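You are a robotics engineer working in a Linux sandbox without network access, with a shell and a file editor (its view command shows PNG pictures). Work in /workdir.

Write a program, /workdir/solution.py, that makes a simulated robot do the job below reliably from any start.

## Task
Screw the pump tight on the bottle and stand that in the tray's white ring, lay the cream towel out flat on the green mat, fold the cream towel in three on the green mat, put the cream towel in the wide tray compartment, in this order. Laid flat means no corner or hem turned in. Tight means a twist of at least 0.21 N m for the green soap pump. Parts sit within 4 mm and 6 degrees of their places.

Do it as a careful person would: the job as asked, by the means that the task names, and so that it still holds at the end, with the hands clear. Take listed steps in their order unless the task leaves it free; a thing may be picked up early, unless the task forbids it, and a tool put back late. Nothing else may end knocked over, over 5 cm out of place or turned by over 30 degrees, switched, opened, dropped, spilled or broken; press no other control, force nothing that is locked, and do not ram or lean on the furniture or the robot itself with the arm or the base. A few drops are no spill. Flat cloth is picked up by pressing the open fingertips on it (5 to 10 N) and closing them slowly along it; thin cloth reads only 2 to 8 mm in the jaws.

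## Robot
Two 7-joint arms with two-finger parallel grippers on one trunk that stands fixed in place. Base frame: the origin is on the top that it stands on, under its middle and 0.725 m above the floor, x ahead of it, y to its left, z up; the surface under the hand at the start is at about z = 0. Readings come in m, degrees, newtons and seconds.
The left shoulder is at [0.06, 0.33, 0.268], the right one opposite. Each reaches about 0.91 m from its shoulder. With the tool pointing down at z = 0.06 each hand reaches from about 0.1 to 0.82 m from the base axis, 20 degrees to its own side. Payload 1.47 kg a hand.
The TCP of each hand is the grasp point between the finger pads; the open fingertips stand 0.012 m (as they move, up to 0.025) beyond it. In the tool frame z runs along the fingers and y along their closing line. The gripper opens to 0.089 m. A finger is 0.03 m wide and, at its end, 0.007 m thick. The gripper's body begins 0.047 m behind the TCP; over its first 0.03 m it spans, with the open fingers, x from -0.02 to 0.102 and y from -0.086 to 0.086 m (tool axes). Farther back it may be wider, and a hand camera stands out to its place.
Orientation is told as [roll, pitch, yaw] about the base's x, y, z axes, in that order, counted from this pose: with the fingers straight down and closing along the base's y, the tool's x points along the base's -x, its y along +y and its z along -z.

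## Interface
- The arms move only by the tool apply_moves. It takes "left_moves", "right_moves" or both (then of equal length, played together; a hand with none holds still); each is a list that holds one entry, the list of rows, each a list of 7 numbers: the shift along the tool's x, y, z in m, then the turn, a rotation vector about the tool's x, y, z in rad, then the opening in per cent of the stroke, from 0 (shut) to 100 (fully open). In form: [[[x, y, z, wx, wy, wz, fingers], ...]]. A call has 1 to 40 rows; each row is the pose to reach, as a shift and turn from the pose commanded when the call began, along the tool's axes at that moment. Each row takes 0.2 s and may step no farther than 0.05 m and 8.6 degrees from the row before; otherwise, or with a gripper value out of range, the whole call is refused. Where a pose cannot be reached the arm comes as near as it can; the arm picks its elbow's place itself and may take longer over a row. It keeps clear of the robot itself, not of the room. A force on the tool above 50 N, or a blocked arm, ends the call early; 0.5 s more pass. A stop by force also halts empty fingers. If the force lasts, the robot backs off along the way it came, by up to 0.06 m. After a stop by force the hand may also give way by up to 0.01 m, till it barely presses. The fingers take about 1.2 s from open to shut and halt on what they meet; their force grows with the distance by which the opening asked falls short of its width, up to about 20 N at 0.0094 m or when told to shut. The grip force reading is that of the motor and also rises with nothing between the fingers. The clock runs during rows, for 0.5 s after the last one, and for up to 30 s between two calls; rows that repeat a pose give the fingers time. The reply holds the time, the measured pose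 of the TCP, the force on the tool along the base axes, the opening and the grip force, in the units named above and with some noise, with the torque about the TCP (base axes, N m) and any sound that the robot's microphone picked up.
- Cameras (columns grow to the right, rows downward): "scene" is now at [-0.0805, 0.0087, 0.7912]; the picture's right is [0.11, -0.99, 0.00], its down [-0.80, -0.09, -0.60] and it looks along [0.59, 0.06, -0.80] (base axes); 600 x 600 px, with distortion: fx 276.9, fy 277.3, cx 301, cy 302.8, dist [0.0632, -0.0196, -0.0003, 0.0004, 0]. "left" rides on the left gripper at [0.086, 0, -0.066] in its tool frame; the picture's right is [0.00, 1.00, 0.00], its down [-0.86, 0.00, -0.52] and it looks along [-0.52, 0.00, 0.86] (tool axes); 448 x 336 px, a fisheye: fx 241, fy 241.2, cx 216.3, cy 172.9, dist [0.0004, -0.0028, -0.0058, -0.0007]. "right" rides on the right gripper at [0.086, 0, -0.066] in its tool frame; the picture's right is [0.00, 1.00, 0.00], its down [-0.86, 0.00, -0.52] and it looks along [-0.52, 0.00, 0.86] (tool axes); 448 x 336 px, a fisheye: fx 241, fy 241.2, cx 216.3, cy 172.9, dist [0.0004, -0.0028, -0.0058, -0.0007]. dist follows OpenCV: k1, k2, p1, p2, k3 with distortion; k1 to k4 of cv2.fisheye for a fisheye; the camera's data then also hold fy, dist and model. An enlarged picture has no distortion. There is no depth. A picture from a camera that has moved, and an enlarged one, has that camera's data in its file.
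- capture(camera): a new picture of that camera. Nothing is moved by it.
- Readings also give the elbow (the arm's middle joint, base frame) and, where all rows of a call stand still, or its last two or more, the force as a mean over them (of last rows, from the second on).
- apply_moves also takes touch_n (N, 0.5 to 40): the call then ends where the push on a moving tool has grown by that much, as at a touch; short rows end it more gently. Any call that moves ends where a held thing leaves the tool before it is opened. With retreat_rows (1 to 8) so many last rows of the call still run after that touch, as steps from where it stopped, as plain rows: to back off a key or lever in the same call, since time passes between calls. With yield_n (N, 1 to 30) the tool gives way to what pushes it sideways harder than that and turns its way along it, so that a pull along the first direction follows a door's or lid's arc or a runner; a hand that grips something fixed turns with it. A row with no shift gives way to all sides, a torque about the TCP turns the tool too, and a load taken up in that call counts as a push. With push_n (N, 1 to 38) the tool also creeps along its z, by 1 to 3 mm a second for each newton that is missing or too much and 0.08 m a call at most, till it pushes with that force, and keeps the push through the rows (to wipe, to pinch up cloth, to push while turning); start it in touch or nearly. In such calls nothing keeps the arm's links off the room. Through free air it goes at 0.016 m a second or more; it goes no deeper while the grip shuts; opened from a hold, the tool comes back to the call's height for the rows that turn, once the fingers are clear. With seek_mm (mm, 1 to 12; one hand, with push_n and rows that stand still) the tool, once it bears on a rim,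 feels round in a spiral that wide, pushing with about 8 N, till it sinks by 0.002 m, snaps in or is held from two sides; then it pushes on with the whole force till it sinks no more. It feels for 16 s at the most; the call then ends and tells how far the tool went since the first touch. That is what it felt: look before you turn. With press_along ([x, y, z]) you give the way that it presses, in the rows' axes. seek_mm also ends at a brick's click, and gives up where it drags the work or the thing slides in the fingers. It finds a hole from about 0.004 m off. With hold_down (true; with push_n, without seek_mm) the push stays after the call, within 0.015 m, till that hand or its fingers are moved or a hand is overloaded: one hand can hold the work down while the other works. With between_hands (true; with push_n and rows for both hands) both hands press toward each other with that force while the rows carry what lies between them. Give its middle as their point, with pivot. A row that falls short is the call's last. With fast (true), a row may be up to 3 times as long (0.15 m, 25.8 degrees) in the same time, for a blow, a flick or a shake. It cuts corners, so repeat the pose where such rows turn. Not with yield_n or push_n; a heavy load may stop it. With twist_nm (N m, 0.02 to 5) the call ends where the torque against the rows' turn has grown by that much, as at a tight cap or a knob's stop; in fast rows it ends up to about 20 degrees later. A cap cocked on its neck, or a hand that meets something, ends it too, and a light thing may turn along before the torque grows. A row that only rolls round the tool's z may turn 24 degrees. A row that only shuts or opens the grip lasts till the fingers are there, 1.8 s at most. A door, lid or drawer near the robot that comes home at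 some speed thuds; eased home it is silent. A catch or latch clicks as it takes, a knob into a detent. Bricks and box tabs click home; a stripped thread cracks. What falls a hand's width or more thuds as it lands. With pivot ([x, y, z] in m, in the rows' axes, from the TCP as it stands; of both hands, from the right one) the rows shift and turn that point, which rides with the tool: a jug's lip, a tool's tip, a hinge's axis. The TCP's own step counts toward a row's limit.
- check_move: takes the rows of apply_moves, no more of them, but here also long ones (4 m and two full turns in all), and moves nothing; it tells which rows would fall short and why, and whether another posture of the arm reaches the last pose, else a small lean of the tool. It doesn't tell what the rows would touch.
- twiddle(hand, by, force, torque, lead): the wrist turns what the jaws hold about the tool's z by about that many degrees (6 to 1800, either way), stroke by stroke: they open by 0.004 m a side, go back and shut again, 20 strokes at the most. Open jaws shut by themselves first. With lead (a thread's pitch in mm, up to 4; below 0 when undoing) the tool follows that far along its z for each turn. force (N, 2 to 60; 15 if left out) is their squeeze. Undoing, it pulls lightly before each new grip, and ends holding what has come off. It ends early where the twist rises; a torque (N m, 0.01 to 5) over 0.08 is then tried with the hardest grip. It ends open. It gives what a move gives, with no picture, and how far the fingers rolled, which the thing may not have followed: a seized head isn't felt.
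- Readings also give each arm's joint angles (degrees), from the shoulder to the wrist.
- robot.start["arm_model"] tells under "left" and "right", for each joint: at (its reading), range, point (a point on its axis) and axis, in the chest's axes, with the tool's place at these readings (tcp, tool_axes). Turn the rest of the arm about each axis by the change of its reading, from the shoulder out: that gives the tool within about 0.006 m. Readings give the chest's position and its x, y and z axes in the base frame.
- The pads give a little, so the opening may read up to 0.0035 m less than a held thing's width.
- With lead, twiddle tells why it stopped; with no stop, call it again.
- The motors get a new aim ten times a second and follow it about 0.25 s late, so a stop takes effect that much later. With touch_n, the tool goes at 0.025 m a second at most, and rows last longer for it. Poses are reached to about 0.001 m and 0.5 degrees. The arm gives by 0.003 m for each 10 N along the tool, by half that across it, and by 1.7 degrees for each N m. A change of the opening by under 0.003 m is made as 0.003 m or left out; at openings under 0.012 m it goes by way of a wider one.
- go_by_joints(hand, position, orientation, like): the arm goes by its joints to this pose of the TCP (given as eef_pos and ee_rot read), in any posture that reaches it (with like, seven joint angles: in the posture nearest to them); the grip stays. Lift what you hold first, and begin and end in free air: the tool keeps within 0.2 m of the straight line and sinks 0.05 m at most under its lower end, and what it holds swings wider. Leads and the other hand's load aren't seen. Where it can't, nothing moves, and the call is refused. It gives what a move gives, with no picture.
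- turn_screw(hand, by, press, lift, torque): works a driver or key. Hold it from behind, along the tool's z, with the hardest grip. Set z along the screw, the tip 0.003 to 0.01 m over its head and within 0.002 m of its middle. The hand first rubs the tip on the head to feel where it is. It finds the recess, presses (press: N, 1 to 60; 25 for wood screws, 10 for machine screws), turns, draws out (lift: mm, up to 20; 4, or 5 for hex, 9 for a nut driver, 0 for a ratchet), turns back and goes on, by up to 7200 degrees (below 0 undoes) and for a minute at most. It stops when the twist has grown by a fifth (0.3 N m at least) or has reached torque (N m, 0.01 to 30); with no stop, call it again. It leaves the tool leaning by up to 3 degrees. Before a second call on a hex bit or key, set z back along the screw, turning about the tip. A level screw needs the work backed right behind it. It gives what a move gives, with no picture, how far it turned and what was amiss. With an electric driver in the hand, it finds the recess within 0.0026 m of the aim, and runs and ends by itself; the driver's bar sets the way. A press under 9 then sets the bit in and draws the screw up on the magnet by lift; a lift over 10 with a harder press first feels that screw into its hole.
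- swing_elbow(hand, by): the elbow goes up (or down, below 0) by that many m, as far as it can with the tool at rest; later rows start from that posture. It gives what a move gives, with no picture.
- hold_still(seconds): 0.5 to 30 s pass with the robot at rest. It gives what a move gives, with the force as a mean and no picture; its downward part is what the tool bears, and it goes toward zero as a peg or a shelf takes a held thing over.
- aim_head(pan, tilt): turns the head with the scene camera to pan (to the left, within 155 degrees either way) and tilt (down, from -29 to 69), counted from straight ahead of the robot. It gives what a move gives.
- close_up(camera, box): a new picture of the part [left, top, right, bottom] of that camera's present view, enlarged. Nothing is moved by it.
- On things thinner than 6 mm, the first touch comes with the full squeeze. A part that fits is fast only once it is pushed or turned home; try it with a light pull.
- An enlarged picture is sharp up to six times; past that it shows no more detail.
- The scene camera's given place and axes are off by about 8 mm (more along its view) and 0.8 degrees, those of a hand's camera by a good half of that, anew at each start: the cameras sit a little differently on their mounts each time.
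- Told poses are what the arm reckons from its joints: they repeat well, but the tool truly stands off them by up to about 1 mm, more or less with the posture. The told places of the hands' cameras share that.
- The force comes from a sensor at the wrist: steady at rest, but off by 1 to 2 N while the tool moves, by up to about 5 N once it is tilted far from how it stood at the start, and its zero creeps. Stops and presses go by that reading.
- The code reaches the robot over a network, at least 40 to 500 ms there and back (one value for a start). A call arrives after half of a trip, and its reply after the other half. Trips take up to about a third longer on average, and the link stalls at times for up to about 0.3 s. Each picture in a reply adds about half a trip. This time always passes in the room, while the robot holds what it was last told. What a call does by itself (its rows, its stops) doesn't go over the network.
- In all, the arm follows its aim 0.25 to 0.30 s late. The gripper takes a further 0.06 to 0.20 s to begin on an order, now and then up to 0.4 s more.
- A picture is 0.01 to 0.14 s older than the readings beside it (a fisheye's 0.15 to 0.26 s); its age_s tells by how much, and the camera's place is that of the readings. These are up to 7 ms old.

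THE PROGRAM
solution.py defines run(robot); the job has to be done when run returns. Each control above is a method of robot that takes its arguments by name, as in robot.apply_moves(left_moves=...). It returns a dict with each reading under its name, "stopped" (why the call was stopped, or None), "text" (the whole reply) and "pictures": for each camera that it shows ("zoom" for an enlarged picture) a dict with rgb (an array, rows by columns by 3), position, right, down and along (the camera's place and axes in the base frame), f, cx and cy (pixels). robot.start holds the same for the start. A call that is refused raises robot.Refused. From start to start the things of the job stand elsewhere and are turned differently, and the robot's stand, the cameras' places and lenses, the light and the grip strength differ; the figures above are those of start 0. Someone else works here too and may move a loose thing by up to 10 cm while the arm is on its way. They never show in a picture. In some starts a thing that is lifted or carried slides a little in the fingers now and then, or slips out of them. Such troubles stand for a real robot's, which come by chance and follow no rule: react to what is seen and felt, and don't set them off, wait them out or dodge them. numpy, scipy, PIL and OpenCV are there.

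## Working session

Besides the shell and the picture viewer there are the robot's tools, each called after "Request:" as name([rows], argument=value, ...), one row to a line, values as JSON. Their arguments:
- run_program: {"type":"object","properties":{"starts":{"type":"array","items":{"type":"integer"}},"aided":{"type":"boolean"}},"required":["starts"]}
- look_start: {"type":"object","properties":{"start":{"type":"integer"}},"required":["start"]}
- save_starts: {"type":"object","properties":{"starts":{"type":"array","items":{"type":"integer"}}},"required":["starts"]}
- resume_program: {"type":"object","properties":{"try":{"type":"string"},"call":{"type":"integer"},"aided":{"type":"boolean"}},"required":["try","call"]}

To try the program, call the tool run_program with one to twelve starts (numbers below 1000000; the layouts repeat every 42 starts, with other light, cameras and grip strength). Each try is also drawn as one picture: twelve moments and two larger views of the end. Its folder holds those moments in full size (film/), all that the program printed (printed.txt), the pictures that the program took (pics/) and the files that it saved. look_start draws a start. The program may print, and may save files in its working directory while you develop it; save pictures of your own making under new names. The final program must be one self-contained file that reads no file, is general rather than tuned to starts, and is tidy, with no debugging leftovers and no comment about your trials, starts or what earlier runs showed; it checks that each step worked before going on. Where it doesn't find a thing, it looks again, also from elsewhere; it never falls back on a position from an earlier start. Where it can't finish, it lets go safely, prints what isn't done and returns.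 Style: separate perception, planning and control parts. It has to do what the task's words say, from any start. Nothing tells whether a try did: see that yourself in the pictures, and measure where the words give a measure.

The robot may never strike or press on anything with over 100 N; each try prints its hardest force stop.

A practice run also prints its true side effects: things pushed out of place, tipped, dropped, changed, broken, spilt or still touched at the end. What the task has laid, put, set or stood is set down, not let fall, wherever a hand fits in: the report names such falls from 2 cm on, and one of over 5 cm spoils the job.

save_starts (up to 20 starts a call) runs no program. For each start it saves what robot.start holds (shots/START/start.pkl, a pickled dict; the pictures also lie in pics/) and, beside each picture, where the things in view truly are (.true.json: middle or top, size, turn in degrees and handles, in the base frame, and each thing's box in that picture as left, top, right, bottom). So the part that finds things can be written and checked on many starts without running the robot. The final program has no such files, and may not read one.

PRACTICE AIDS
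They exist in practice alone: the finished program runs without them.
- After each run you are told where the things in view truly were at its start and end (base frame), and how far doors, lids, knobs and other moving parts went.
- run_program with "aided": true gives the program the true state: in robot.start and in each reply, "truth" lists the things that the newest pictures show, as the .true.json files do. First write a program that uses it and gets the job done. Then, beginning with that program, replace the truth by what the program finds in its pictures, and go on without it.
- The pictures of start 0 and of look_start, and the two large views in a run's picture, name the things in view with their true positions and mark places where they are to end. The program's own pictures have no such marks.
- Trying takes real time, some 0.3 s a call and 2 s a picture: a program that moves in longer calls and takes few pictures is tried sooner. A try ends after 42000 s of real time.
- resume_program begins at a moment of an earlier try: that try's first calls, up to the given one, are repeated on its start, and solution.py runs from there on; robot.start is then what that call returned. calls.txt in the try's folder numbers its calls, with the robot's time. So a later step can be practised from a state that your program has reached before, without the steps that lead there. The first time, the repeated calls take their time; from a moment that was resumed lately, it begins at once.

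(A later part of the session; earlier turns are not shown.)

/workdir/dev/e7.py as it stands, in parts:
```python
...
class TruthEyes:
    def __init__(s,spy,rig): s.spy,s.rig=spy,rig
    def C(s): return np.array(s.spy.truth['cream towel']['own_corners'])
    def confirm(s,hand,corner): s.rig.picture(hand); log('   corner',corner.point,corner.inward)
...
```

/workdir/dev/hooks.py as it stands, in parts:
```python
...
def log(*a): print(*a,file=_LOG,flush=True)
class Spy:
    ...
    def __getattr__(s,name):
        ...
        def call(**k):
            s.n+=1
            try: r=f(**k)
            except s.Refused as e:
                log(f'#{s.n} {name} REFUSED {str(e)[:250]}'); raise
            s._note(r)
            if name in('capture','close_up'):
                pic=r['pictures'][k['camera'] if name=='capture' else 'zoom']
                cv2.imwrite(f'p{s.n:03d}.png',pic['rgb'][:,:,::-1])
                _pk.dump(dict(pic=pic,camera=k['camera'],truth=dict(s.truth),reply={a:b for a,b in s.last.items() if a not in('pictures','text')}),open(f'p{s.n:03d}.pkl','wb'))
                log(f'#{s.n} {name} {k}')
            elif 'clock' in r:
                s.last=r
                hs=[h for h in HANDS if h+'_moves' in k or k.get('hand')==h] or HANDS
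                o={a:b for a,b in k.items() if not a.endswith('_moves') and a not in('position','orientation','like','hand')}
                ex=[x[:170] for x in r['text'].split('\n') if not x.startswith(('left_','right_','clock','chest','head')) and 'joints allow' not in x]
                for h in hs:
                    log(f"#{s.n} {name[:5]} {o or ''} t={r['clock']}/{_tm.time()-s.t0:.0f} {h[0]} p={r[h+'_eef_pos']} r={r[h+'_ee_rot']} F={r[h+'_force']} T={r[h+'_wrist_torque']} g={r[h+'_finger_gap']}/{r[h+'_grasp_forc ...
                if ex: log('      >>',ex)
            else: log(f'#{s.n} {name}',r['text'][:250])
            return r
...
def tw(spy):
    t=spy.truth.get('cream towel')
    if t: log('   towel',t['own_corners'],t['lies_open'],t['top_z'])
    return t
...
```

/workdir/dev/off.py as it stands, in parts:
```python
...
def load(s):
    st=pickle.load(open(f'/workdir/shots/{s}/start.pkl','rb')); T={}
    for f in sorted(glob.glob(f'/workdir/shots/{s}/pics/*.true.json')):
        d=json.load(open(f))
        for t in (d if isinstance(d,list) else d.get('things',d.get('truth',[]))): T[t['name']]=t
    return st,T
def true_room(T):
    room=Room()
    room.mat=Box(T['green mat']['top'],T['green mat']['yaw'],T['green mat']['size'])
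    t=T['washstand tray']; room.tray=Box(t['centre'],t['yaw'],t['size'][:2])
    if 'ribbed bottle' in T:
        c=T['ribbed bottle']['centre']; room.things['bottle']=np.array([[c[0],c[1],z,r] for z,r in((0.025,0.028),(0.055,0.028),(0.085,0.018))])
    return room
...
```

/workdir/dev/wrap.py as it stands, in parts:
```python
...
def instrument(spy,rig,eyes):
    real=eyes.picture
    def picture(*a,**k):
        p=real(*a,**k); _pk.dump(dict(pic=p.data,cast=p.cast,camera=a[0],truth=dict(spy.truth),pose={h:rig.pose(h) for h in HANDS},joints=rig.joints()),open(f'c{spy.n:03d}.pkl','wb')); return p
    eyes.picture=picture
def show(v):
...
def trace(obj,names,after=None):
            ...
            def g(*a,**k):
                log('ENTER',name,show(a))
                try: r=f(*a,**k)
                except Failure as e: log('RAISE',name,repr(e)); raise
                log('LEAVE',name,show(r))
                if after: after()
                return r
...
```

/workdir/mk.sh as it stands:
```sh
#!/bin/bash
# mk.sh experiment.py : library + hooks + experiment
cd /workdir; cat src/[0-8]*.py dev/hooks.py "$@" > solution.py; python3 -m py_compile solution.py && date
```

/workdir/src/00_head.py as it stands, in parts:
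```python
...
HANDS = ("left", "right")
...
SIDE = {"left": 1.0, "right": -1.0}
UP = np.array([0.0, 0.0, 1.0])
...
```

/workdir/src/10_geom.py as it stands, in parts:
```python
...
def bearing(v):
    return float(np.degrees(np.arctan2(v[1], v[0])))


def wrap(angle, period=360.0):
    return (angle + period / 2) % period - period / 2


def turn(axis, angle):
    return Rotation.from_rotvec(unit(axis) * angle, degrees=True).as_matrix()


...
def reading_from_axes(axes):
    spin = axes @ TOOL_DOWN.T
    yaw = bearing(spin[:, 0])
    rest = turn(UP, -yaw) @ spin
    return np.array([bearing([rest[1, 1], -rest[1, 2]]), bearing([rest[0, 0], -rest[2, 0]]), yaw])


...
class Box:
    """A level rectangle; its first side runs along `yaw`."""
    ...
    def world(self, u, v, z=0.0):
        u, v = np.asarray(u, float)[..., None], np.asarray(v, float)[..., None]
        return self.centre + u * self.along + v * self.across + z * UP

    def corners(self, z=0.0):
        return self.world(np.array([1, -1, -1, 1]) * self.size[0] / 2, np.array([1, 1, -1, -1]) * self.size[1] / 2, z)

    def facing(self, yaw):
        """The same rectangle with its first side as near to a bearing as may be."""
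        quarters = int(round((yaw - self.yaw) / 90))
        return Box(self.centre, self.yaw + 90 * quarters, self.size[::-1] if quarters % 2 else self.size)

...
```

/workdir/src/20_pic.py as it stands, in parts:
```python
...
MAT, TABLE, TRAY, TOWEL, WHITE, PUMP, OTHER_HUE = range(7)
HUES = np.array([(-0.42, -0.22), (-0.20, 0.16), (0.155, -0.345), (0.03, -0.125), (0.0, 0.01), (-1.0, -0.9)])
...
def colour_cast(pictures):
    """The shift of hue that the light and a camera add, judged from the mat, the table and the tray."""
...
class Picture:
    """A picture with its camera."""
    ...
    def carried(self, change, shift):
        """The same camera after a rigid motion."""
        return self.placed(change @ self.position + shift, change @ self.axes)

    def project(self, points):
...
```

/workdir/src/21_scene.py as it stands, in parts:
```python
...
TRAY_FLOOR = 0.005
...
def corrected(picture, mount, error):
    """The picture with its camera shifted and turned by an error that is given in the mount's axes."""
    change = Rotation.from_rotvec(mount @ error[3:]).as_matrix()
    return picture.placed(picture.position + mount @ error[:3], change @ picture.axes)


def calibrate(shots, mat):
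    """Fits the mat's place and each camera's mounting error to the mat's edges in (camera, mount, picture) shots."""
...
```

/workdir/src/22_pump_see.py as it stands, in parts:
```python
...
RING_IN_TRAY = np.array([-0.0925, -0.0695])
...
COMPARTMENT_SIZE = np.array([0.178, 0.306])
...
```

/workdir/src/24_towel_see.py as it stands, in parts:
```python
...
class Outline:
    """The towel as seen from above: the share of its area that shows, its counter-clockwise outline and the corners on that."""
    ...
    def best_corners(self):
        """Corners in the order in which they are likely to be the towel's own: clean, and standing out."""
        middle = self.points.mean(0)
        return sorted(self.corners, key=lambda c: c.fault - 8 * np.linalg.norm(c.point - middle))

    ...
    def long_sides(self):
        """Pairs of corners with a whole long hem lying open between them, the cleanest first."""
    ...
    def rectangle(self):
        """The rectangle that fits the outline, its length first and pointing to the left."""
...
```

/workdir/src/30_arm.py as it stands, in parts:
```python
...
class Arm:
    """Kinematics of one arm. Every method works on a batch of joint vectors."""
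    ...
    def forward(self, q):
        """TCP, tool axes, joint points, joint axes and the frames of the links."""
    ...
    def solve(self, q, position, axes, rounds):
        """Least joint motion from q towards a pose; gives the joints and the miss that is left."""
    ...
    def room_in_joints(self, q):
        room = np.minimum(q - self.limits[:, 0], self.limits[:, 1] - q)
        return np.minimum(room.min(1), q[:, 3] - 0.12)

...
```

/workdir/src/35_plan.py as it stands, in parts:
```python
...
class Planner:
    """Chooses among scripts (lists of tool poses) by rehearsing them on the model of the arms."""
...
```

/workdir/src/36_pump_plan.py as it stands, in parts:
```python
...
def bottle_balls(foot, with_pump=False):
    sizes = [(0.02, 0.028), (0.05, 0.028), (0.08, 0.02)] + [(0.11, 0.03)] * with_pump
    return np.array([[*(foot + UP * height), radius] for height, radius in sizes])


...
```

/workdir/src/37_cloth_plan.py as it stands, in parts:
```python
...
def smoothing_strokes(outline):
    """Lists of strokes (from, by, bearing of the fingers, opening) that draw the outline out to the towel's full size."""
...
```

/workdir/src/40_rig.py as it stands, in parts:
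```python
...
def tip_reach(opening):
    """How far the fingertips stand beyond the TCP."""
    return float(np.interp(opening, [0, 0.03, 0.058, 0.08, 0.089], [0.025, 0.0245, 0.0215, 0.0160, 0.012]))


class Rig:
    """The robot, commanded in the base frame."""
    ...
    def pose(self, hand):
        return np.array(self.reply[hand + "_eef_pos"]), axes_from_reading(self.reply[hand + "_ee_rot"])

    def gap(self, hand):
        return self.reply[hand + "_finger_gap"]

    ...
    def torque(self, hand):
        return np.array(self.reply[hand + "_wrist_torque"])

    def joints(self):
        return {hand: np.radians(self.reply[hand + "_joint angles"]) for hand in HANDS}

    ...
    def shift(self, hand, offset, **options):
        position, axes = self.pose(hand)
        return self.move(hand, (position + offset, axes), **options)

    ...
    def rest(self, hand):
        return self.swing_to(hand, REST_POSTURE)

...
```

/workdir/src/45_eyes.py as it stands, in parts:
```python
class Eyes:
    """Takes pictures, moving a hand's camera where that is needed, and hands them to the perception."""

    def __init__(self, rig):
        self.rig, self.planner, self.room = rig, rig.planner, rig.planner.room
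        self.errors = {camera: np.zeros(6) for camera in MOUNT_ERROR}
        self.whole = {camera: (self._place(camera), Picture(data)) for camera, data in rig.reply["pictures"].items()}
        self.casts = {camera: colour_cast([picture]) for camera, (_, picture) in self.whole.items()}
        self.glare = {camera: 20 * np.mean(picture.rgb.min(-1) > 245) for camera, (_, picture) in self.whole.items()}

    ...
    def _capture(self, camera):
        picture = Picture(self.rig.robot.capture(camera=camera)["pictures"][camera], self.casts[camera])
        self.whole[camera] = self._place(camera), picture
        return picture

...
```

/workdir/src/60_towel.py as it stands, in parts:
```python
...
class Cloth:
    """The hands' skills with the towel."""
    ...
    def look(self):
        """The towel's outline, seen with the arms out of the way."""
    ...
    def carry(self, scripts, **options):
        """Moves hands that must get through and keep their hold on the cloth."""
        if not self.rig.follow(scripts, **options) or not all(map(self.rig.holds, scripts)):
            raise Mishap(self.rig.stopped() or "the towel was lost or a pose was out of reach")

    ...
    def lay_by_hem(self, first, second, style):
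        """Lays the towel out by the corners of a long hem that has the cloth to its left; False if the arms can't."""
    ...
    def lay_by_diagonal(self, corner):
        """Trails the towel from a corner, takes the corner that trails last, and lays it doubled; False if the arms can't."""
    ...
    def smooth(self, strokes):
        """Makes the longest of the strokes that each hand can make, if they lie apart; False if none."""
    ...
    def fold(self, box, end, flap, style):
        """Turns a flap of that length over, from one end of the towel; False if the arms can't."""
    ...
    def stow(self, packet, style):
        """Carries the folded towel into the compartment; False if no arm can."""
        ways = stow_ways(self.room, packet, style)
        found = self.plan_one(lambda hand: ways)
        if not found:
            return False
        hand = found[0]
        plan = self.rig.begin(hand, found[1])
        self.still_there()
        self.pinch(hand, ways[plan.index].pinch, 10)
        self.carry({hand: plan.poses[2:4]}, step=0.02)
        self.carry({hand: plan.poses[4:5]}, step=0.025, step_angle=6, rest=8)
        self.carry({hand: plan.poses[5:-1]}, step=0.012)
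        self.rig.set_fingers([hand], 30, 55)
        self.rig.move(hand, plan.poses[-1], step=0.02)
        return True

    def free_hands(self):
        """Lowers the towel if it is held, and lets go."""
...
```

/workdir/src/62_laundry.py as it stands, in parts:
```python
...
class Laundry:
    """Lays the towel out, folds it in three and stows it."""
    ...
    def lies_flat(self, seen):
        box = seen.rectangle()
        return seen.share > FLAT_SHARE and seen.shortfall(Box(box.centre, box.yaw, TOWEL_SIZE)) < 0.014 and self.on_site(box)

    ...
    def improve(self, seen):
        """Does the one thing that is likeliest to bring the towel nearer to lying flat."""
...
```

```bash
cd /workdir; cat > dev/mock.py <<'E'
# kinematic stand-in for the robot, for dry runs
exec(open('/workdir/dev/off.py').read())
class Mock:
    class Refused(Exception): pass
    def __init__(s,st):
        s.start=st; s.arms={h:Arm(st,h) for h in HANDS}; s.q={h:np.radians(st[h+'_joint angles']) for h in HANDS}; s.g={h:0.0888 for h in HANDS}; s.t=0; s.n=0; s.short=[]
    def pose(s,h):
        p,a=s.arms[h].forward(s.q[h][None])[:2]; return p[0],a[0]
    def reply(s,stopped=None,text=''):
        s.n+=1; r=dict(clock=round(s.t,1),stopped=stopped,text=text,pictures={})
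        for h in HANDS:
            p,a=s.pose(h); r.update({h+'_eef_pos':p.tolist(),h+'_ee_rot':reading_from_axes(a).tolist(),h+'_finger_gap':s.g[h],h+'_force':[0,0,0],h+'_wrist_torque':[0,0,0],h+'_joint angles':np.degrees(s.q[h]).tolist(),h+'_grasp_force':0})
        return r
    def go_by_joints(s,hand,position,orientation,like):
        s.t+=1.5+np.abs(s.q[hand]-np.radians(like)).max()*0.8; s.q[hand]=np.radians(like); return s.reply()
    def hold_still(s,seconds): s.t+=seconds; return s.reply()
    def check_move(s,**k): return dict(text='ok')
    def apply_moves(s,touch_n=None,push_n=None,press_along=None,**k):
        stopped=None; text=''
        for key,(rows,) in k.items():
            h=key[:-6]; p0,a0=s.pose(h); last=np.zeros(6); assert 1<=len(rows)<=40,len(rows)
            for r in rows:
                r=np.array(r); assert np.linalg.norm(r[:3]-last[:3])<=0.0501 and np.degrees((Rotation.from_rotvec(last[3:6]).inv()*Rotation.from_rotvec(r[3:6])).magnitude())<8.61 and 0<=r[6]<=100,(r,last); last=r[:6]
                p=p0+a0@r[:3]; a=a0@Rotation.from_rotvec(r[3:6]).as_matrix(); s.g[h]=max(0.004,r[6]/100*0.089)
                if touch_n and (p+a[:,2]*tip_reach(s.g[h]))[2]<0.001: stopped='touch'; break
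                q,miss=s.arms[h].solve(s.q[h][None],p[None],a[None],8); s.q[h]=q[0]
                if miss[0]>0.004 or s.arms[h].room_in_joints(q)[0]<0: text='out of reach'; s.short.append((s.n,h,p.round(3)))
        s.t+=0.2*len(rows)+0.7
        return s.reply(stopped,text)
def painted(st,room,poly):
    n=900; f=700; pos=room.mat.centre+[0,0,0.8]
    pic=Picture(dict(rgb=np.zeros((n,n,3),np.uint8),f=f,cx=n/2,cy=n/2,position=pos,right=[0,-1,0],down=[-1,0,0],along=[0,0,-1]))
    col=lambda k,l:(np.exp([HUES[k][0],0,HUES[k][1]])*l).tolist()
    pic.rgb[:]=col(MAT,80); cv2.fillPoly(pic.rgb,[np.round(pic.project(np.array(poly)*[1,1,0]+[0,0,0.004])*16).astype(np.int32)],col(TOWEL,160),shift=4)
    return pic
def setup(s):
    st,T=load(s); room=true_room(T); m=Mock(st); pl=Planner(st,room); rig=Rig(m,pl); rig.reply={**m.reply(),'pictures':st['pictures']}; eyes=Eyes(rig)
    room.things={'bottle':bottle_balls(room.tray.world(*RING_IN_TRAY,TRAY_FLOOR),True)}
    eyes.poly=None; eyes.towel=lambda *a,**k: Outline(painted(st,room,eyes.poly),room.mat.centre,0.36)
    return m,rig,eyes,Cloth(rig,eyes),T
E
cat > /tmp/m1.py <<'E'
exec(open('/workdir/dev/mock.py').read()); import time,traceback,warnings; warnings.filterwarnings('ignore')
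Lo=lambda c,out:(0.02,wrap(bearing(out)+90-c.inward,180),0.05)
for s in map(int,sys.argv[1:]):
    m,rig,eyes,cl,T=setup(s); site=cl.site; job=Laundry(cl); res=[]
    def step(name,poly,f):
        eyes.poly=poly; t=time.process_time(); t0=m.t
        try: r=f(cl.look())
        except Failure as e: r=repr(e); cl.free_hands()
        res.append(f'{name}:{r}({m.t-t0:.0f}s,{time.process_time()-t:.0f}c)')
    c=np.array(T['cream towel']['centre'])
    def diag(seen):
        real=cl.carry
        def carry(sc,**k):
            real(sc,**k)
            if len(sc)==1:
                h=list(sc)[0]; a=site.along*SIDE[h]; tail=site.centre-a*0.07
                eyes.poly=[tail,tail+a*0.05+site.across*0.045,tail+a*0.2+site.across*0.04,tail+a*0.2-site.across*0.04,tail+a*0.05-site.across*0.045]
        cl.carry=carry
        try: r=any(cl.lay_by_diagonal(k) for k in seen.best_corners()[:4])
        finally: cl.carry=real
        return r
    step('diag',Box(c,20,[0.17,0.15]).corners(),diag)
    step('hem',site.corners(),lambda seen:any(cl.lay_by_hem(a,b,VAR['lay']) for _,a,b in seen.long_sides()[:2]))
    P=site.corners(); P[0]-=0.02*(site.along+site.across)
    step('smooth',P,lambda seen:cl.smooth(smoothing_strokes(seen)[0]))
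    for end in (1,-1):
        step(f'f1{end:+}',site.corners(),lambda seen:cl.fold(seen.rectangle(),end,0.13,Lo))
        step(f'f2{end:+}',Box(site.world(0.065*end,0),site.yaw,[0.28,0.245]).corners(),lambda seen:cl.fold(seen.rectangle().facing(site.yaw),end,0.14,Lo))
    for st_ in ((0.012,90,0.07),(0.02,0,0.05)):
        step('stow',Box(site.centre,site.yaw,[0.14,0.245]).corners(),lambda seen:cl.stow(seen.rectangle(),st_))
    print(s,site.centre[:2],round(site.yaw),' '.join(res),m.short[:2],flush=True)
E
(OMP_NUM_THREADS=1 python3 /tmp/m1.py 0 2 11 > v/m1a.txt 2>&1 &  OMP_NUM_THREADS=1 python3 /tmp/m1.py 1 12 17 > v/m1b.txt 2>&1; wait); cat v/m1a.txt v/m1b.txt
```

```text
0 [0.3   0.165] 90 diag:True(54s,6c) hem:True(47s,4c) smooth:True(25s,0c) f1+1:True(30s,2c) f2+1:True(36s,2c) f1-1:True(37s,2c) f2-1:True(36s,2c) stow:True(36s,2c) stow:True(34s,2c) []
2 [0.46  0.065] 90 diag:True(52s,7c) hem:True(42s,6c) smooth:True(17s,0c) f1+1:True(33s,2c) f2+1:True(41s,2c) f1-1:True(34s,2c) f2-1:True(37s,2c) stow:True(40s,2c) stow:True(33s,2c) []
11 [0.53  0.015] 90 diag:True(53s,8c) hem:True(43s,5c) smooth:True(18s,1c) f1+1:True(32s,2c) f2+1:True(39s,2c) f1-1:True(37s,2c) f2-1:True(35s,2c) stow:True(35s,2c) stow:True(34s,2c) []
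1 [ 0.21  -0.015] 90 diag:True(56s,8c) hem:True(48s,3c) smooth:True(22s,0c) f1+1:True(30s,2c) f2+1:True(38s,2c) f1-1:True(40s,2c) f2-1:True(40s,2c) stow:True(37s,1c) stow:True(30s,2c) []
12 [0.375 0.04 ] 90 diag:True(53s,6c) hem:True(41s,5c) smooth:True(22s,0c) f1+1:True(30s,2c) f2+1:True(35s,2c) f1-1:True(35s,2c) f2-1:True(36s,2c) stow:True(39s,2c) stow:True(33s,2c) []
17 [ 0.17  -0.015] 80 diag:True(56s,7c) hem:True(47s,5c) smooth:True(25s,0c) f1+1:True(30s,1c) f2+1:True(39s,2c) f1-1:True(40s,2c) f2-1:True(41s,2c) stow:False(9s,0c) stow:True(29s,2c) []
```

```bash
cd /workdir; python3 - <<'E'
import pickle
m={}
for s in range(60):
    st=pickle.load(open(f'/workdir/shots/{s}/start.pkl','rb')); m[round(float(st['pictures']['scene']['f']),3)]=s
print(len(m)); open('/workdir/dev/ids.py','w').write(f'START_OF={m}\n')
E
cat > dev/quick.py <<'E'
def quick(spy):
    room=true_room(spy); pl=Planner(spy.start,room); rig=Rig(spy,pl); eyes=Eyes(rig)
    for h in HANDS+HANDS[:1]: rig.rest(h)
    p=eyes._capture('scene'); eyes.casts['scene']=colour_cast([p]); p=Picture(p.data,eyes.casts['scene'])
    mat,err=calibrate([('scene',p.axes,p)],room.mat); q=corrected(p,p.axes,err['scene'])
    ch=turn(UP,room.mat.yaw-mat.yaw); q=q.carried(ch,room.mat.centre-ch@mat.centre)
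    eyes.errors['scene']=np.r_[p.axes.T@(q.position-p.position),p.axes.T@Rotation.from_matrix(q.axes@p.axes.T).as_rotvec()]
    instrument(spy,rig,eyes)
    return rig,eyes
def which(robot): return START_OF.get(round(float(robot.start['pictures']['scene']['f']),3),0)
E
cat > dev/e12.py <<'E'
def along(inset,opening): return lambda c,out:(inset,wrap(bearing(out)+90-c.inward,180),opening)
def across(inset,opening): return lambda c,out:(inset,wrap(bearing(out)-c.inward,180),opening)
STY=dict(S=lambda c,o:SMALL_PINCH,W=lambda c,o:WIDE_PINCH,T=lambda c,o:TIP_PINCH,Li=along(0.04,0.04),Lo=along(0.02,0.05),Pi=across(0.04,0.04),Po=across(0.02,0.05))
STOW=dict(a5=(0.02,0,0.05),a8=(0.02,0,0.08),sc=(0.012,90,0.07))
TABLE_={0:'S 0 S a5',2:'S 1 Lo sc',12:'T 0 T a8',29:'Li 1 Pi sc',16:'Lo 0 Lo a5',28:'Pi 1 S0 sc',1:'S 1 T sc',3:'T 1 Lo a8',17:'Lo 1 S a5',36:'W 1 Pi a5',11:'Li 0 Li sc',13:'Po 0 Po a8'}
def run(robot):
    spy=Spy(robot); lay,spread,fold,stow=TABLE_[which(robot)].split(); log('VARIANT',which(robot),lay,spread,fold,stow)
    if fold=='S0': fold='S'; VAR['tip']=(0,)
    VAR.update(spread=spread=='1',lay=STY[lay])
    try:
        rig,eyes=quick(spy); cl=Cloth(rig,eyes); job=Laundry(cl); log('site',show(cl.site))
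        trace(cl,'look lay_by_hem lay_by_diagonal smooth fold stow stretch free_hands',lambda:tw(spy)); trace(job,'unfold')
        real=cl.pinch
        def pinch(hand,p,*a):
            log('PINCH',hand,p.point,p.outlet,p.twist,p.lean); real(hand,p,*a); rig.shift(hand,UP*0.02,rest=1); spy.capture(camera=hand)
        cl.pinch=pinch
        def do(f):
            try: return f(cl.look())
            except Mishap as e: log('MISHAP',e); cl.free_hands()
        now=lambda:rig.reply['clock']
        def opening(seen):
            if seen.share>0.72 and seen.long_sides(): VAR['open']=True
            job.improve(seen); return VAR.get('open')
        while now()<230 and not do(opening): pass
        if not VAR.get('open'): cl.look(); return print('not opened')
        for _ in range(2):
            if now()<270: do(lambda seen:seen.share>0.75 and not job.lies_flat(seen) and cl.smooth(smoothing_strokes(seen)[0]))
        do(lambda seen:cl.fold(seen.rectangle(),1,FIRST_FLAP,STY[fold]))
        def second(seen):
            box=seen.rectangle().facing(cl.site.yaw); return cl.fold(box,-1,box.size[0]/2,STY[fold])
        do(second)
        globals()['compartment']=lambda tray:Box(cl.site.centre,cl.site.yaw,COMPARTMENT_SIZE[::-1])
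        do(lambda seen:cl.stow(seen.rectangle(),STOW[stow]))
        cl.look()
    except Exception as e: log(_tb.format_exc()); print('EXC',repr(e))
E
./mk.sh dev/wrap.py dev/ids.py dev/quick.py dev/e12.py
```

```text
57
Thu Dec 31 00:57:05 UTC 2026
```

Request:
run_program(starts=[0,2,12,29,16,28,1,3,17,36,11,13], aided=true)

```text
start 0: the program ran to its end; ended at 290 s after 117 calls; force stops 0; side effects: guest towel is still touched; picture: runs/020_start0/film.png
truly, at the start (base frame, m): washstand tray middle [0.563, -0.204, 0.01], turned 77.0 degrees; ribbed bottle middle [0.5, -0.164, 0.051], turned 77.0 degrees; green soap pump middle [0.625, -0.195, 0.02], turned -6.0 degrees; cream towel middle [0.355, 0.223, 0.018], its own corners [[0.265, 0.15, 0.007], [0.408, 0.131, 0.003], [0.484, 0.124, 0.003], [0.272, 0.19, 0.058]], 32% lying open; green mat top [0.385, 0.12, 0.0], turned -90.0 degrees; wide tray compartment top [0.571, -0.17, 0.005], turned 77.0 degrees; green soap pump head middle [0.638, -0.132, 0.018], slid to -0.0 (shut 0.0, open 0.009); blank module middle [0.285, 0.392, 0.016], turned -87.0 degrees; blue barred rocker middle [0.375, 0.433, 0.021], turned -90.0 degrees; red switch module middle [0.285, 0.448, 0.018], turned -92.0 degrees; red barred rocker middle [0.375, 0.485, 0.021], turned -90.0 degrees
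truly, at the end (base frame, m): washstand tray middle [0.563, -0.204, 0.01], turned 77.0 degrees; ribbed bottle middle [0.5, -0.164, 0.051], turned 77.0 degrees; green soap pump middle [0.625, -0.195, 0.02], turned -6.0 degrees; cream towel middle [0.16, 0.252, 0.015], its own corners [[0.129, 0.077, 0.003], [0.268, 0.228, 0.003], [0.299, 0.378, 0.003], [0.188, 0.375, 0.003]], 42% lying open; green mat top [0.385, 0.12, 0.0], turned -90.0 degrees; wide tray compartment top [0.571, -0.17, 0.005], turned 77.0 degrees
truly, parts that move: green soap pump head slides from 0 (shut) to 9 (open) mm: -0 at the start, -0 to -0 on the way, -0 at the end
not opened

start 2: the program ran to its end; ended at 346 s after 149 calls; force stops 0; side effects: none; picture: runs/020_start2/film.png
truly, at the start (base frame, m): washstand tray middle [0.34, -0.32, 0.01], turned -10.0 degrees; ribbed bottle middle [0.378, -0.256, 0.051], turned -10.0 degrees; green soap pump middle [0.352, -0.382, 0.02], turned -94.0 degrees; cream towel middle [0.335, 0.081, 0.019], its own corners [[0.229, 0.029, 0.005], [0.329, -0.005, 0.005], [0.463, -0.025, 0.004], [0.25, 0.072, 0.056]], 32% lying open; green mat top [0.385, 0.02, 0.0], turned -90.0 degrees; wide tray compartment top [0.375, -0.327, 0.005], turned -10.0 degrees; green soap pump head middle [0.416, -0.392, 0.018], slid to -0.0 (shut 0.0, open 0.009); blank module middle [0.285, 0.292, 0.016], turned -87.0 degrees; blue barred rocker middle [0.375, 0.333, 0.021], turned -90.0 degrees; red switch module middle [0.285, 0.348, 0.018], turned -92.0 degrees; red barred rocker middle [0.375, 0.385, 0.021], turned -90.0 degrees; rocker board middle [0.375, 0.385, 0.011], turned -90.0 degrees
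truly, at the end (base frame, m): washstand tray middle [0.34, -0.32, 0.01], turned -10.0 degrees; ribbed bottle middle [0.378, -0.256, 0.051], turned -10.0 degrees; green soap pump middle [0.352, -0.382, 0.02], turned -94.0 degrees; cream towel middle [0.46, 0.043, 0.013], its own corners [[0.412, 0.232, 0.01], [0.513, 0.251, 0.007], [0.432, -0.112, 0.003], [0.429, -0.121, 0.003]], 44% lying open; green mat top [0.385, 0.02, 0.0], turned -90.0 degrees; wide tray compartment top [0.375, -0.327, 0.005], turned -10.0 degrees
truly, parts that move: green soap pump head slides from 0 (shut) to 9 (open) mm: -0 at the start, -0 to -0 on the way, -0 at the end

start 12: the program ran to its end; ended at 311 s after 125 calls; force stops 0; side effects: blank module tipped; blank module was pushed out of place; picture: runs/020_start12/film.png
truly, at the start (base frame, m): washstand tray middle [0.294, -0.342, 0.01], turned -169.0 degrees; ribbed bottle middle [0.283, -0.415, 0.051], turned -169.0 degrees; green soap pump middle [0.261, -0.289, 0.02], turned 107.0 degrees; cream towel middle [0.369, 0.046, 0.019], its own corners [[0.257, 0.046, 0.005], [0.332, -0.028, 0.005], [0.445, -0.096, 0.006], [0.288, 0.073, 0.059]], 30% lying open; green mat top [0.335, -0.03, 0.0], turned -90.0 degrees; wide tray compartment top [0.26, -0.348, 0.005], turned -169.0 degrees
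truly, at the end (base frame, m): washstand tray middle [0.3, -0.35, 0.01], turned -171.0 degrees; ribbed bottle middle [0.286, -0.423, 0.051], turned -171.0 degrees; green soap pump middle [0.268, -0.296, 0.02], turned 106.0 degrees; cream towel middle [0.334, -0.11, 0.015], its own corners [[0.449, -0.152, 0.007], [0.356, -0.118, 0.014], [0.391, -0.088, 0.005], [0.326, 0.018, 0.003]], 40% lying open; green mat top [0.335, -0.03, 0.0], turned -90.0 degrees; wide tray compartment top [0.265, -0.356, 0.005], turned -171.0 degrees
truly, parts that move: green soap pump head slides from 0 (shut) to 9 (open) mm: -0 at the start, -0 to -0 on the way, -0 at the end
not opened

start 29: the program ran to its end; ended at 412 s after 178 calls; force stops 0; side effects: none; picture: runs/020_start29/film.png
truly, at the start (base frame, m): washstand tray middle [0.382, -0.501, 0.01], turned 178.0 degrees; ribbed bottle middle [0.354, -0.57, 0.051], turned 178.0 degrees; green soap pump middle [0.361, -0.442, 0.02], turned 94.0 degrees; cream towel middle [0.431, -0.162, 0.019], its own corners [[0.325, -0.198, 0.007], [0.415, -0.258, 0.023], [0.544, -0.283, 0.005], [0.348, -0.164, 0.059]], 32% lying open; green mat top [0.385, -0.18, 0.0], turned -90.0 degrees; wide tray compartment top [0.347, -0.499, 0.005], turned 178.0 degrees; blank module middle [0.285, 0.092, 0.016], turned -87.0 degrees; blue barred rocker middle [0.375, 0.133, 0.021], turned -90.0 degrees; red switch module middle [0.285, 0.148, 0.018], turned -92.0 degrees; red barred rocker middle [0.375, 0.185, 0.021], turned -90.0 degrees; rocker board middle [0.375, 0.185, 0.011], turned -90.0 degrees; yellow switch module middle [0.287, 0.204, 0.018], turned -86.0 degrees; yellow barred rocker middle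 [0.375, 0.237, 0.021], turned -90.0 degrees; socket guard middle [0.21, 0.17, 0.011], turned -105.0 degrees
truly, at the end (base frame, m): washstand tray middle [0.381, -0.506, 0.01], turned 178.0 degrees; ribbed bottle middle [0.354, -0.575, 0.051], turned 178.0 degrees; green soap pump middle [0.361, -0.444, 0.02], turned 97.0 degrees; cream towel middle [0.445, -0.096, 0.012], its own corners [[0.433, 0.025, 0.027], [0.486, -0.213, 0.013], [0.543, -0.169, 0.004], [0.489, 0.041, 0.003]], 34% lying open; green mat top [0.385, -0.18, 0.0], turned -90.0 degrees; wide tray compartment top [0.346, -0.505, 0.005], turned 178.0 degrees
truly, parts that move: green soap pump head slides from 0 (shut) to 9 (open) mm: -0 at the start, -0 to -0 on the way, -0 at the end

start 16: the program ran to its end; ended at 265 s after 109 calls; force stops 0; side effects: none; picture: runs/020_start16/film.png
truly, at the start (base frame, m): washstand tray middle [0.316, -0.343, 0.01], turned 75.0 degrees; ribbed bottle middle [0.255, -0.301, 0.051], turned 75.0 degrees; green soap pump middle [0.378, -0.337, 0.02], turned -9.0 degrees; cream towel middle [0.322, 0.087, 0.019], its own corners [[0.212, 0.043, 0.006], [0.347, -0.014, 0.003], [0.434, -0.03, 0.007], [0.236, 0.094, 0.062]], 32% lying open; green mat top [0.385, 0.02, 0.0], turned -90.0 degrees; wide tray compartment top [0.325, -0.31, 0.005], turned 75.0 degrees; green soap pump head middle [0.393, -0.275, 0.018], slid to -0.0 (shut 0.0, open 0.009); blue barred rocker middle [0.375, 0.333, 0.021], turned -90.0 degrees; blank module middle [0.285, 0.292, 0.016], turned -87.0 degrees; red barred rocker middle [0.375, 0.385, 0.021], turned -90.0 degrees; red switch module middle [0.285, 0.348, 0.018], turned -92.0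 degrees; rocker board middle [0.375, 0.385, 0.011], turned -90.0 degrees
truly, at the end (base frame, m): washstand tray middle [0.316, -0.343, 0.01], turned 75.0 degrees; ribbed bottle middle [0.255, -0.301, 0.051], turned 75.0 degrees; green soap pump middle [0.378, -0.337, 0.02], turned -9.0 degrees; cream towel middle [0.408, 0.032, 0.005], its own corners [[0.299, -0.175, 0.006], [0.539, -0.164, 0.013], [0.543, 0.221, 0.02], [0.298, 0.241, 0.003]], 90% lying open; green mat top [0.385, 0.02, 0.0], turned -90.0 degrees; wide tray compartment top [0.325, -0.31, 0.005], turned 75.0 degrees
truly, parts that move: green soap pump head slides from 0 (shut) to 9 (open) mm: -0 at the start, -0 to -0 on the way, -0 at the end
not opened

start 28: the program ran to its end; ended at 273 s after 114 calls; force stops 0; side effects: blank module tipped; blank module was pushed out of place; picture: runs/020_start28/film.png
truly, at the start (base frame, m): washstand tray middle [0.382, -0.311, 0.01], turned 24.0 degrees; ribbed bottle middle [0.376, -0.237, 0.051], turned 24.0 degrees; green soap pump middle [0.426, -0.355, 0.02], turned -59.0 degrees; cream towel middle [0.362, 0.047, 0.019], its own corners [[0.25, 0.036, 0.006], [0.332, -0.029, 0.005], [0.454, -0.088, 0.006], [0.277, 0.069, 0.058]], 31% lying open; green mat top [0.335, -0.03, 0.0], turned -90.0 degrees; wide tray compartment top [0.414, -0.297, 0.005], turned 24.0 degrees; green soap pump head middle [0.484, -0.327, 0.018], slid to -0.0 (shut 0.0, open 0.009); blue barred rocker middle [0.325, 0.283, 0.021], turned -90.0 degrees; blank module middle [0.235, 0.242, 0.016], turned -87.0 degrees; red barred rocker middle [0.325, 0.335, 0.021], turned -90.0 degrees; rocker board middle [0.325, 0.335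, 0.011], turned -90.0 degrees; red switch module middle [0.235, 0.298, 0.018], turned -92.0 degrees
truly, at the end (base frame, m): washstand tray middle [0.382, -0.311, 0.01], turned 24.0 degrees; ribbed bottle middle [0.376, -0.237, 0.051], turned 24.0 degrees; green soap pump middle [0.426, -0.355, 0.02], turned -59.0 degrees; cream towel middle [0.213, 0.048, 0.005], its own corners [[0.081, 0.242, 0.003], [0.321, 0.257, 0.003], [0.329, -0.156, 0.003], [0.093, -0.156, 0.007]], 93% lying open; green mat top [0.335, -0.03, 0.0], turned -90.0 degrees; wide tray compartment top [0.414, -0.297, 0.005], turned 24.0 degrees
truly, parts that move: green soap pump head slides from 0 (shut) to 9 (open) mm: -0 at the start, -0 to -0 on the way, -0 at the end
not opened

start 1: the program ran to its end; ended at 248 s after 124 calls; force stops 0; side effects: none; picture: runs/020_start1/film.png
truly, at the start (base frame, m): washstand tray middle [0.544, -0.109, 0.01], turned -104.0 degrees; ribbed bottle middle [0.606, -0.15, 0.051], turned -104.0 degrees; green soap pump middle [0.482, -0.118, 0.02], turned 173.0 degrees; cream towel middle [0.158, -0.064, 0.019], its own corners [[0.213, -0.169, 0.007], [0.239, -0.072, 0.007], [0.27, 0.057, 0.006], [0.172, -0.147, 0.052]], 31% lying open; green mat top [0.18, -0.015, 0.0], turned 0.0 degrees; wide tray compartment top [0.536, -0.143, 0.005], turned -104.0 degrees; green soap pump head middle [0.468, -0.18, 0.018], slid to -0.0 (shut 0.0, open 0.009)
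truly, at the end (base frame, m): washstand tray middle [0.544, -0.109, 0.01], turned -104.0 degrees; ribbed bottle middle [0.606, -0.15, 0.051], turned -104.0 degrees; green soap pump middle [0.482, -0.118, 0.02], turned 173.0 degrees; cream towel middle [0.158, -0.064, 0.019], its own corners [[0.213, -0.169, 0.007], [0.239, -0.072, 0.007], [0.27, 0.057, 0.006], [0.172, -0.147, 0.052]], 31% lying open; green mat top [0.18, -0.015, 0.0], turned 0.0 degrees; wide tray compartment top [0.536, -0.143, 0.005], turned -104.0 degrees
truly, parts that move: green soap pump head slides from 0 (shut) to 9 (open) mm: -0 at the start, -0 to -0 on the way, -0 at the end
not opened

start 3: the program ran to its end; ended at 387 s after 191 calls; force stops 0; side effects: none; picture: runs/020_start3/film.png
truly, at the start (base frame, m): washstand tray middle [0.507, -0.097, 0.01], turned -179.0 degrees; ribbed bottle middle [0.483, -0.168, 0.051], turned -179.0 degrees; green soap pump middle [0.483, -0.04, 0.02], turned 98.0 degrees; cream towel middle [0.142, -0.109, 0.019], its own corners [[0.169, -0.222, 0.005], [0.226, -0.13, 0.006], [0.266, 0.004, 0.006], [0.136, -0.197, 0.054]], 32% lying open; green mat top [0.18, -0.015, 0.0], turned 0.0 degrees; wide tray compartment top [0.472, -0.098, 0.005], turned -179.0 degrees; green soap pump head middle [0.419, -0.042, 0.018], slid to -0.0 (shut 0.0, open 0.009)
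truly, at the end (base frame, m): washstand tray middle [0.508, -0.097, 0.01], turned -179.0 degrees; ribbed bottle middle [0.484, -0.167, 0.051], turned -179.0 degrees; green soap pump middle [0.485, -0.039, 0.02], turned 98.0 degrees; cream towel middle [0.23, -0.032, 0.018], its own corners [[0.178, 0.022, 0.013], [0.293, 0.035, 0.003], [0.28, 0.094, 0.006], [0.128, 0.081, 0.003]], 32% lying open; green mat top [0.18, -0.015, 0.0], turned 0.0 degrees; wide tray compartment top [0.473, -0.097, 0.005], turned -179.0 degrees
truly, parts that move: green soap pump head slides from 0 (shut) to 9 (open) mm: -0 at the start, -0 to -0 on the way, -0 at the end

start 17: the program ran to its end; ended at 262 s after 107 calls; force stops 0; side effects: guest towel is still touched; picture: runs/020_start17/film.png
truly, at the start (base frame, m): washstand tray middle [0.451, -0.164, 0.01], turned -116.0 degrees; ribbed bottle middle [0.502, -0.217, 0.051], turned -116.0 degrees; green soap pump middle [0.388, -0.158, 0.02], turned 160.0 degrees; cream towel middle [0.16, -0.026, 0.017], its own corners [[0.199, -0.133, 0.005], [0.265, -0.007, 0.003], [0.288, 0.082, 0.004], [0.163, -0.113, 0.055]], 33% lying open; green mat top [0.18, -0.015, 0.0], turned 0.0 degrees; wide tray compartment top [0.435, -0.195, 0.005], turned -116.0 degrees; green soap pump head middle [0.361, -0.217, 0.018], slid to -0.0 (shut 0.0, open 0.009)
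truly, at the end (base frame, m): washstand tray middle [0.451, -0.164, 0.01], turned -116.0 degrees; ribbed bottle middle [0.502, -0.217, 0.051], turned -116.0 degrees; green soap pump middle [0.388, -0.158, 0.02], turned 160.0 degrees; cream towel middle [0.076, -0.015, 0.014], its own corners [[0.027, -0.12, 0.041], [0.003, -0.175, 0.003], [0.242, 0.112, 0.004], [0.099, 0.197, 0.007]], 43% lying open; green mat top [0.18, -0.015, 0.0], turned 0.0 degrees; wide tray compartment top [0.435, -0.195, 0.005], turned -116.0 degrees
truly, parts that move: green soap pump head slides from 0 (shut) to 9 (open) mm: -0 at the start, -0 to -0 on the way, -0 at the end
not opened

start 36: the program crashed; ended at 0 s after 0 calls; force stops 0; side effects: none; picture: runs/020_start36/film.png
truly, at the start (base frame, m): washstand tray middle [0.476, -0.102, 0.01], turned 32.0 degrees; ribbed bottle middle [0.461, -0.029, 0.051], turned 32.0 degrees; green soap pump middle [0.526, -0.139, 0.02], turned -52.0 degrees; cream towel middle [0.159, 0.005, 0.018], its own corners [[0.242, -0.078, 0.008], [0.238, 0.023, 0.006], [0.228, 0.155, 0.003], [0.197, -0.071, 0.054]], 32% lying open; green mat top [0.18, -0.015, 0.0], turned 0.0 degrees; wide tray compartment top [0.506, -0.084, 0.005], turned 32.0 degrees; green soap pump head middle [0.58, -0.104, 0.018], slid to -0.0 (shut 0.0, open 0.009)
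truly, at the end (base frame, m): washstand tray middle [0.476, -0.102, 0.01], turned 32.0 degrees; ribbed bottle middle [0.461, -0.029, 0.051], turned 32.0 degrees; green soap pump middle [0.526, -0.139, 0.02], turned -52.0 degrees; cream towel middle [0.159, 0.005, 0.018], its own corners [[0.242, -0.078, 0.008], [0.238, 0.023, 0.006], [0.228, 0.155, 0.003], [0.197, -0.071, 0.054]], 32% lying open; green mat top [0.18, -0.015, 0.0], turned 0.0 degrees; wide tray compartment top [0.506, -0.084, 0.005], turned 32.0 degrees; green soap pump head middle [0.58, -0.104, 0.018], slid to -0.0 (shut 0.0, open 0.009)
truly, parts that move: green soap pump head slides from 0 (shut) to 9 (open) mm: -0 at the start, -0 to -0 on the way, -0 at the end
Traceback (most recent call last):
  File "solution.py", line 2292, in run
    spy=Spy(robot); lay,spread,fold,stow=TABLE_[which(robot)].split(); log('VARIANT',which(robot),lay,spread,fold,stow)
                                         ~~~~~~^^^^^^^^^^^^^^
KeyError: 41

start 11: the program ran to its end; ended at 407 s after 171 calls; force stops 0; side effects: none; picture: runs/020_start11/film.png
truly, at the start (base frame, m): washstand tray middle [0.227, 0.002, 0.01], turned 171.0 degrees; ribbed bottle middle [0.191, -0.063, 0.051], turned 171.0 degrees; green soap pump middle [0.214, 0.063, 0.02], turned 88.0 degrees; cream towel middle [0.595, 0.026, 0.019], its own corners [[0.595, 0.136, 0.006], [0.522, 0.061, 0.005], [0.444, -0.04, 0.005], [0.62, 0.104, 0.055]], 31% lying open; green mat top [0.52, 0.015, 0.0], turned -180.0 degrees; wide tray compartment top [0.193, 0.008, 0.005], turned 171.0 degrees; green soap pump head middle [0.15, 0.072, 0.018], slid to -0.0 (shut 0.0, open 0.009); blank module middle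 [0.792, 0.115, 0.016], turned -177.0 degrees
truly, at the end (base frame, m): washstand tray middle [0.227, 0.002, 0.01], turned 171.0 degrees; ribbed bottle middle [0.191, -0.063, 0.051], turned 171.0 degrees; green soap pump middle [0.214, 0.063, 0.02], turned 88.0 degrees; cream towel middle [0.524, -0.006, 0.012], its own corners [[0.554, 0.118, 0.015], [0.511, -0.127, 0.018], [0.596, -0.134, 0.017], [0.578, 0.12, 0.007]], 32% lying open; green mat top [0.52, 0.015, 0.0], turned -180.0 degrees; wide tray compartment top [0.193, 0.008, 0.005], turned 171.0 degrees
truly, parts that move: green soap pump head slides from 0 (shut) to 9 (open) mm: -0 at the start, -0 to -0 on the way, -0 at the end

start 13: the program ran to its end; ended at 333 s after 141 calls; force stops 0; side effects: none; picture: runs/020_start13/film.png
truly, at the start (base frame, m): washstand tray middle [0.201, 0.057, 0.01], turned -1.0 degrees; ribbed bottle middle [0.228, 0.126, 0.051], turned -1.0 degrees; green soap pump middle [0.222, -0.002, 0.02], turned -85.0 degrees; cream towel middle [0.585, 0.069, 0.018], its own corners [[0.568, 0.183, 0.005], [0.508, 0.098, 0.008], [0.444, -0.016, 0.006], [0.603, 0.15, 0.056]], 32% lying open; green mat top [0.52, 0.015, 0.0], turned 180.0 degrees; wide tray compartment top [0.236, 0.056, 0.005], turned -1.0 degrees; green soap pump head middle [0.286, -0.002, 0.018], slid to -0.0 (shut 0.0, open 0.009)
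truly, at the end (base frame, m): washstand tray middle [0.201, 0.057, 0.01], turned -1.0 degrees; ribbed bottle middle [0.228, 0.126, 0.051], turned -1.0 degrees; green soap pump middle [0.222, -0.002, 0.02], turned -85.0 degrees; cream towel middle [0.49, 0.067, 0.014], its own corners [[0.515, -0.114, 0.028], [0.547, 0.087, 0.008], [0.603, 0.069, 0.003], [0.498, -0.021, 0.003]], 35% lying open; green mat top [0.52, 0.015, 0.0], turned 180.0 degrees; wide tray compartment top [0.236, 0.056, 0.005], turned -1.0 degrees
truly, parts that move: green soap pump head slides from 0 (shut) to 9 (open) mm: -0 at the start, -0 to -0 on the way, -0 at the end
```

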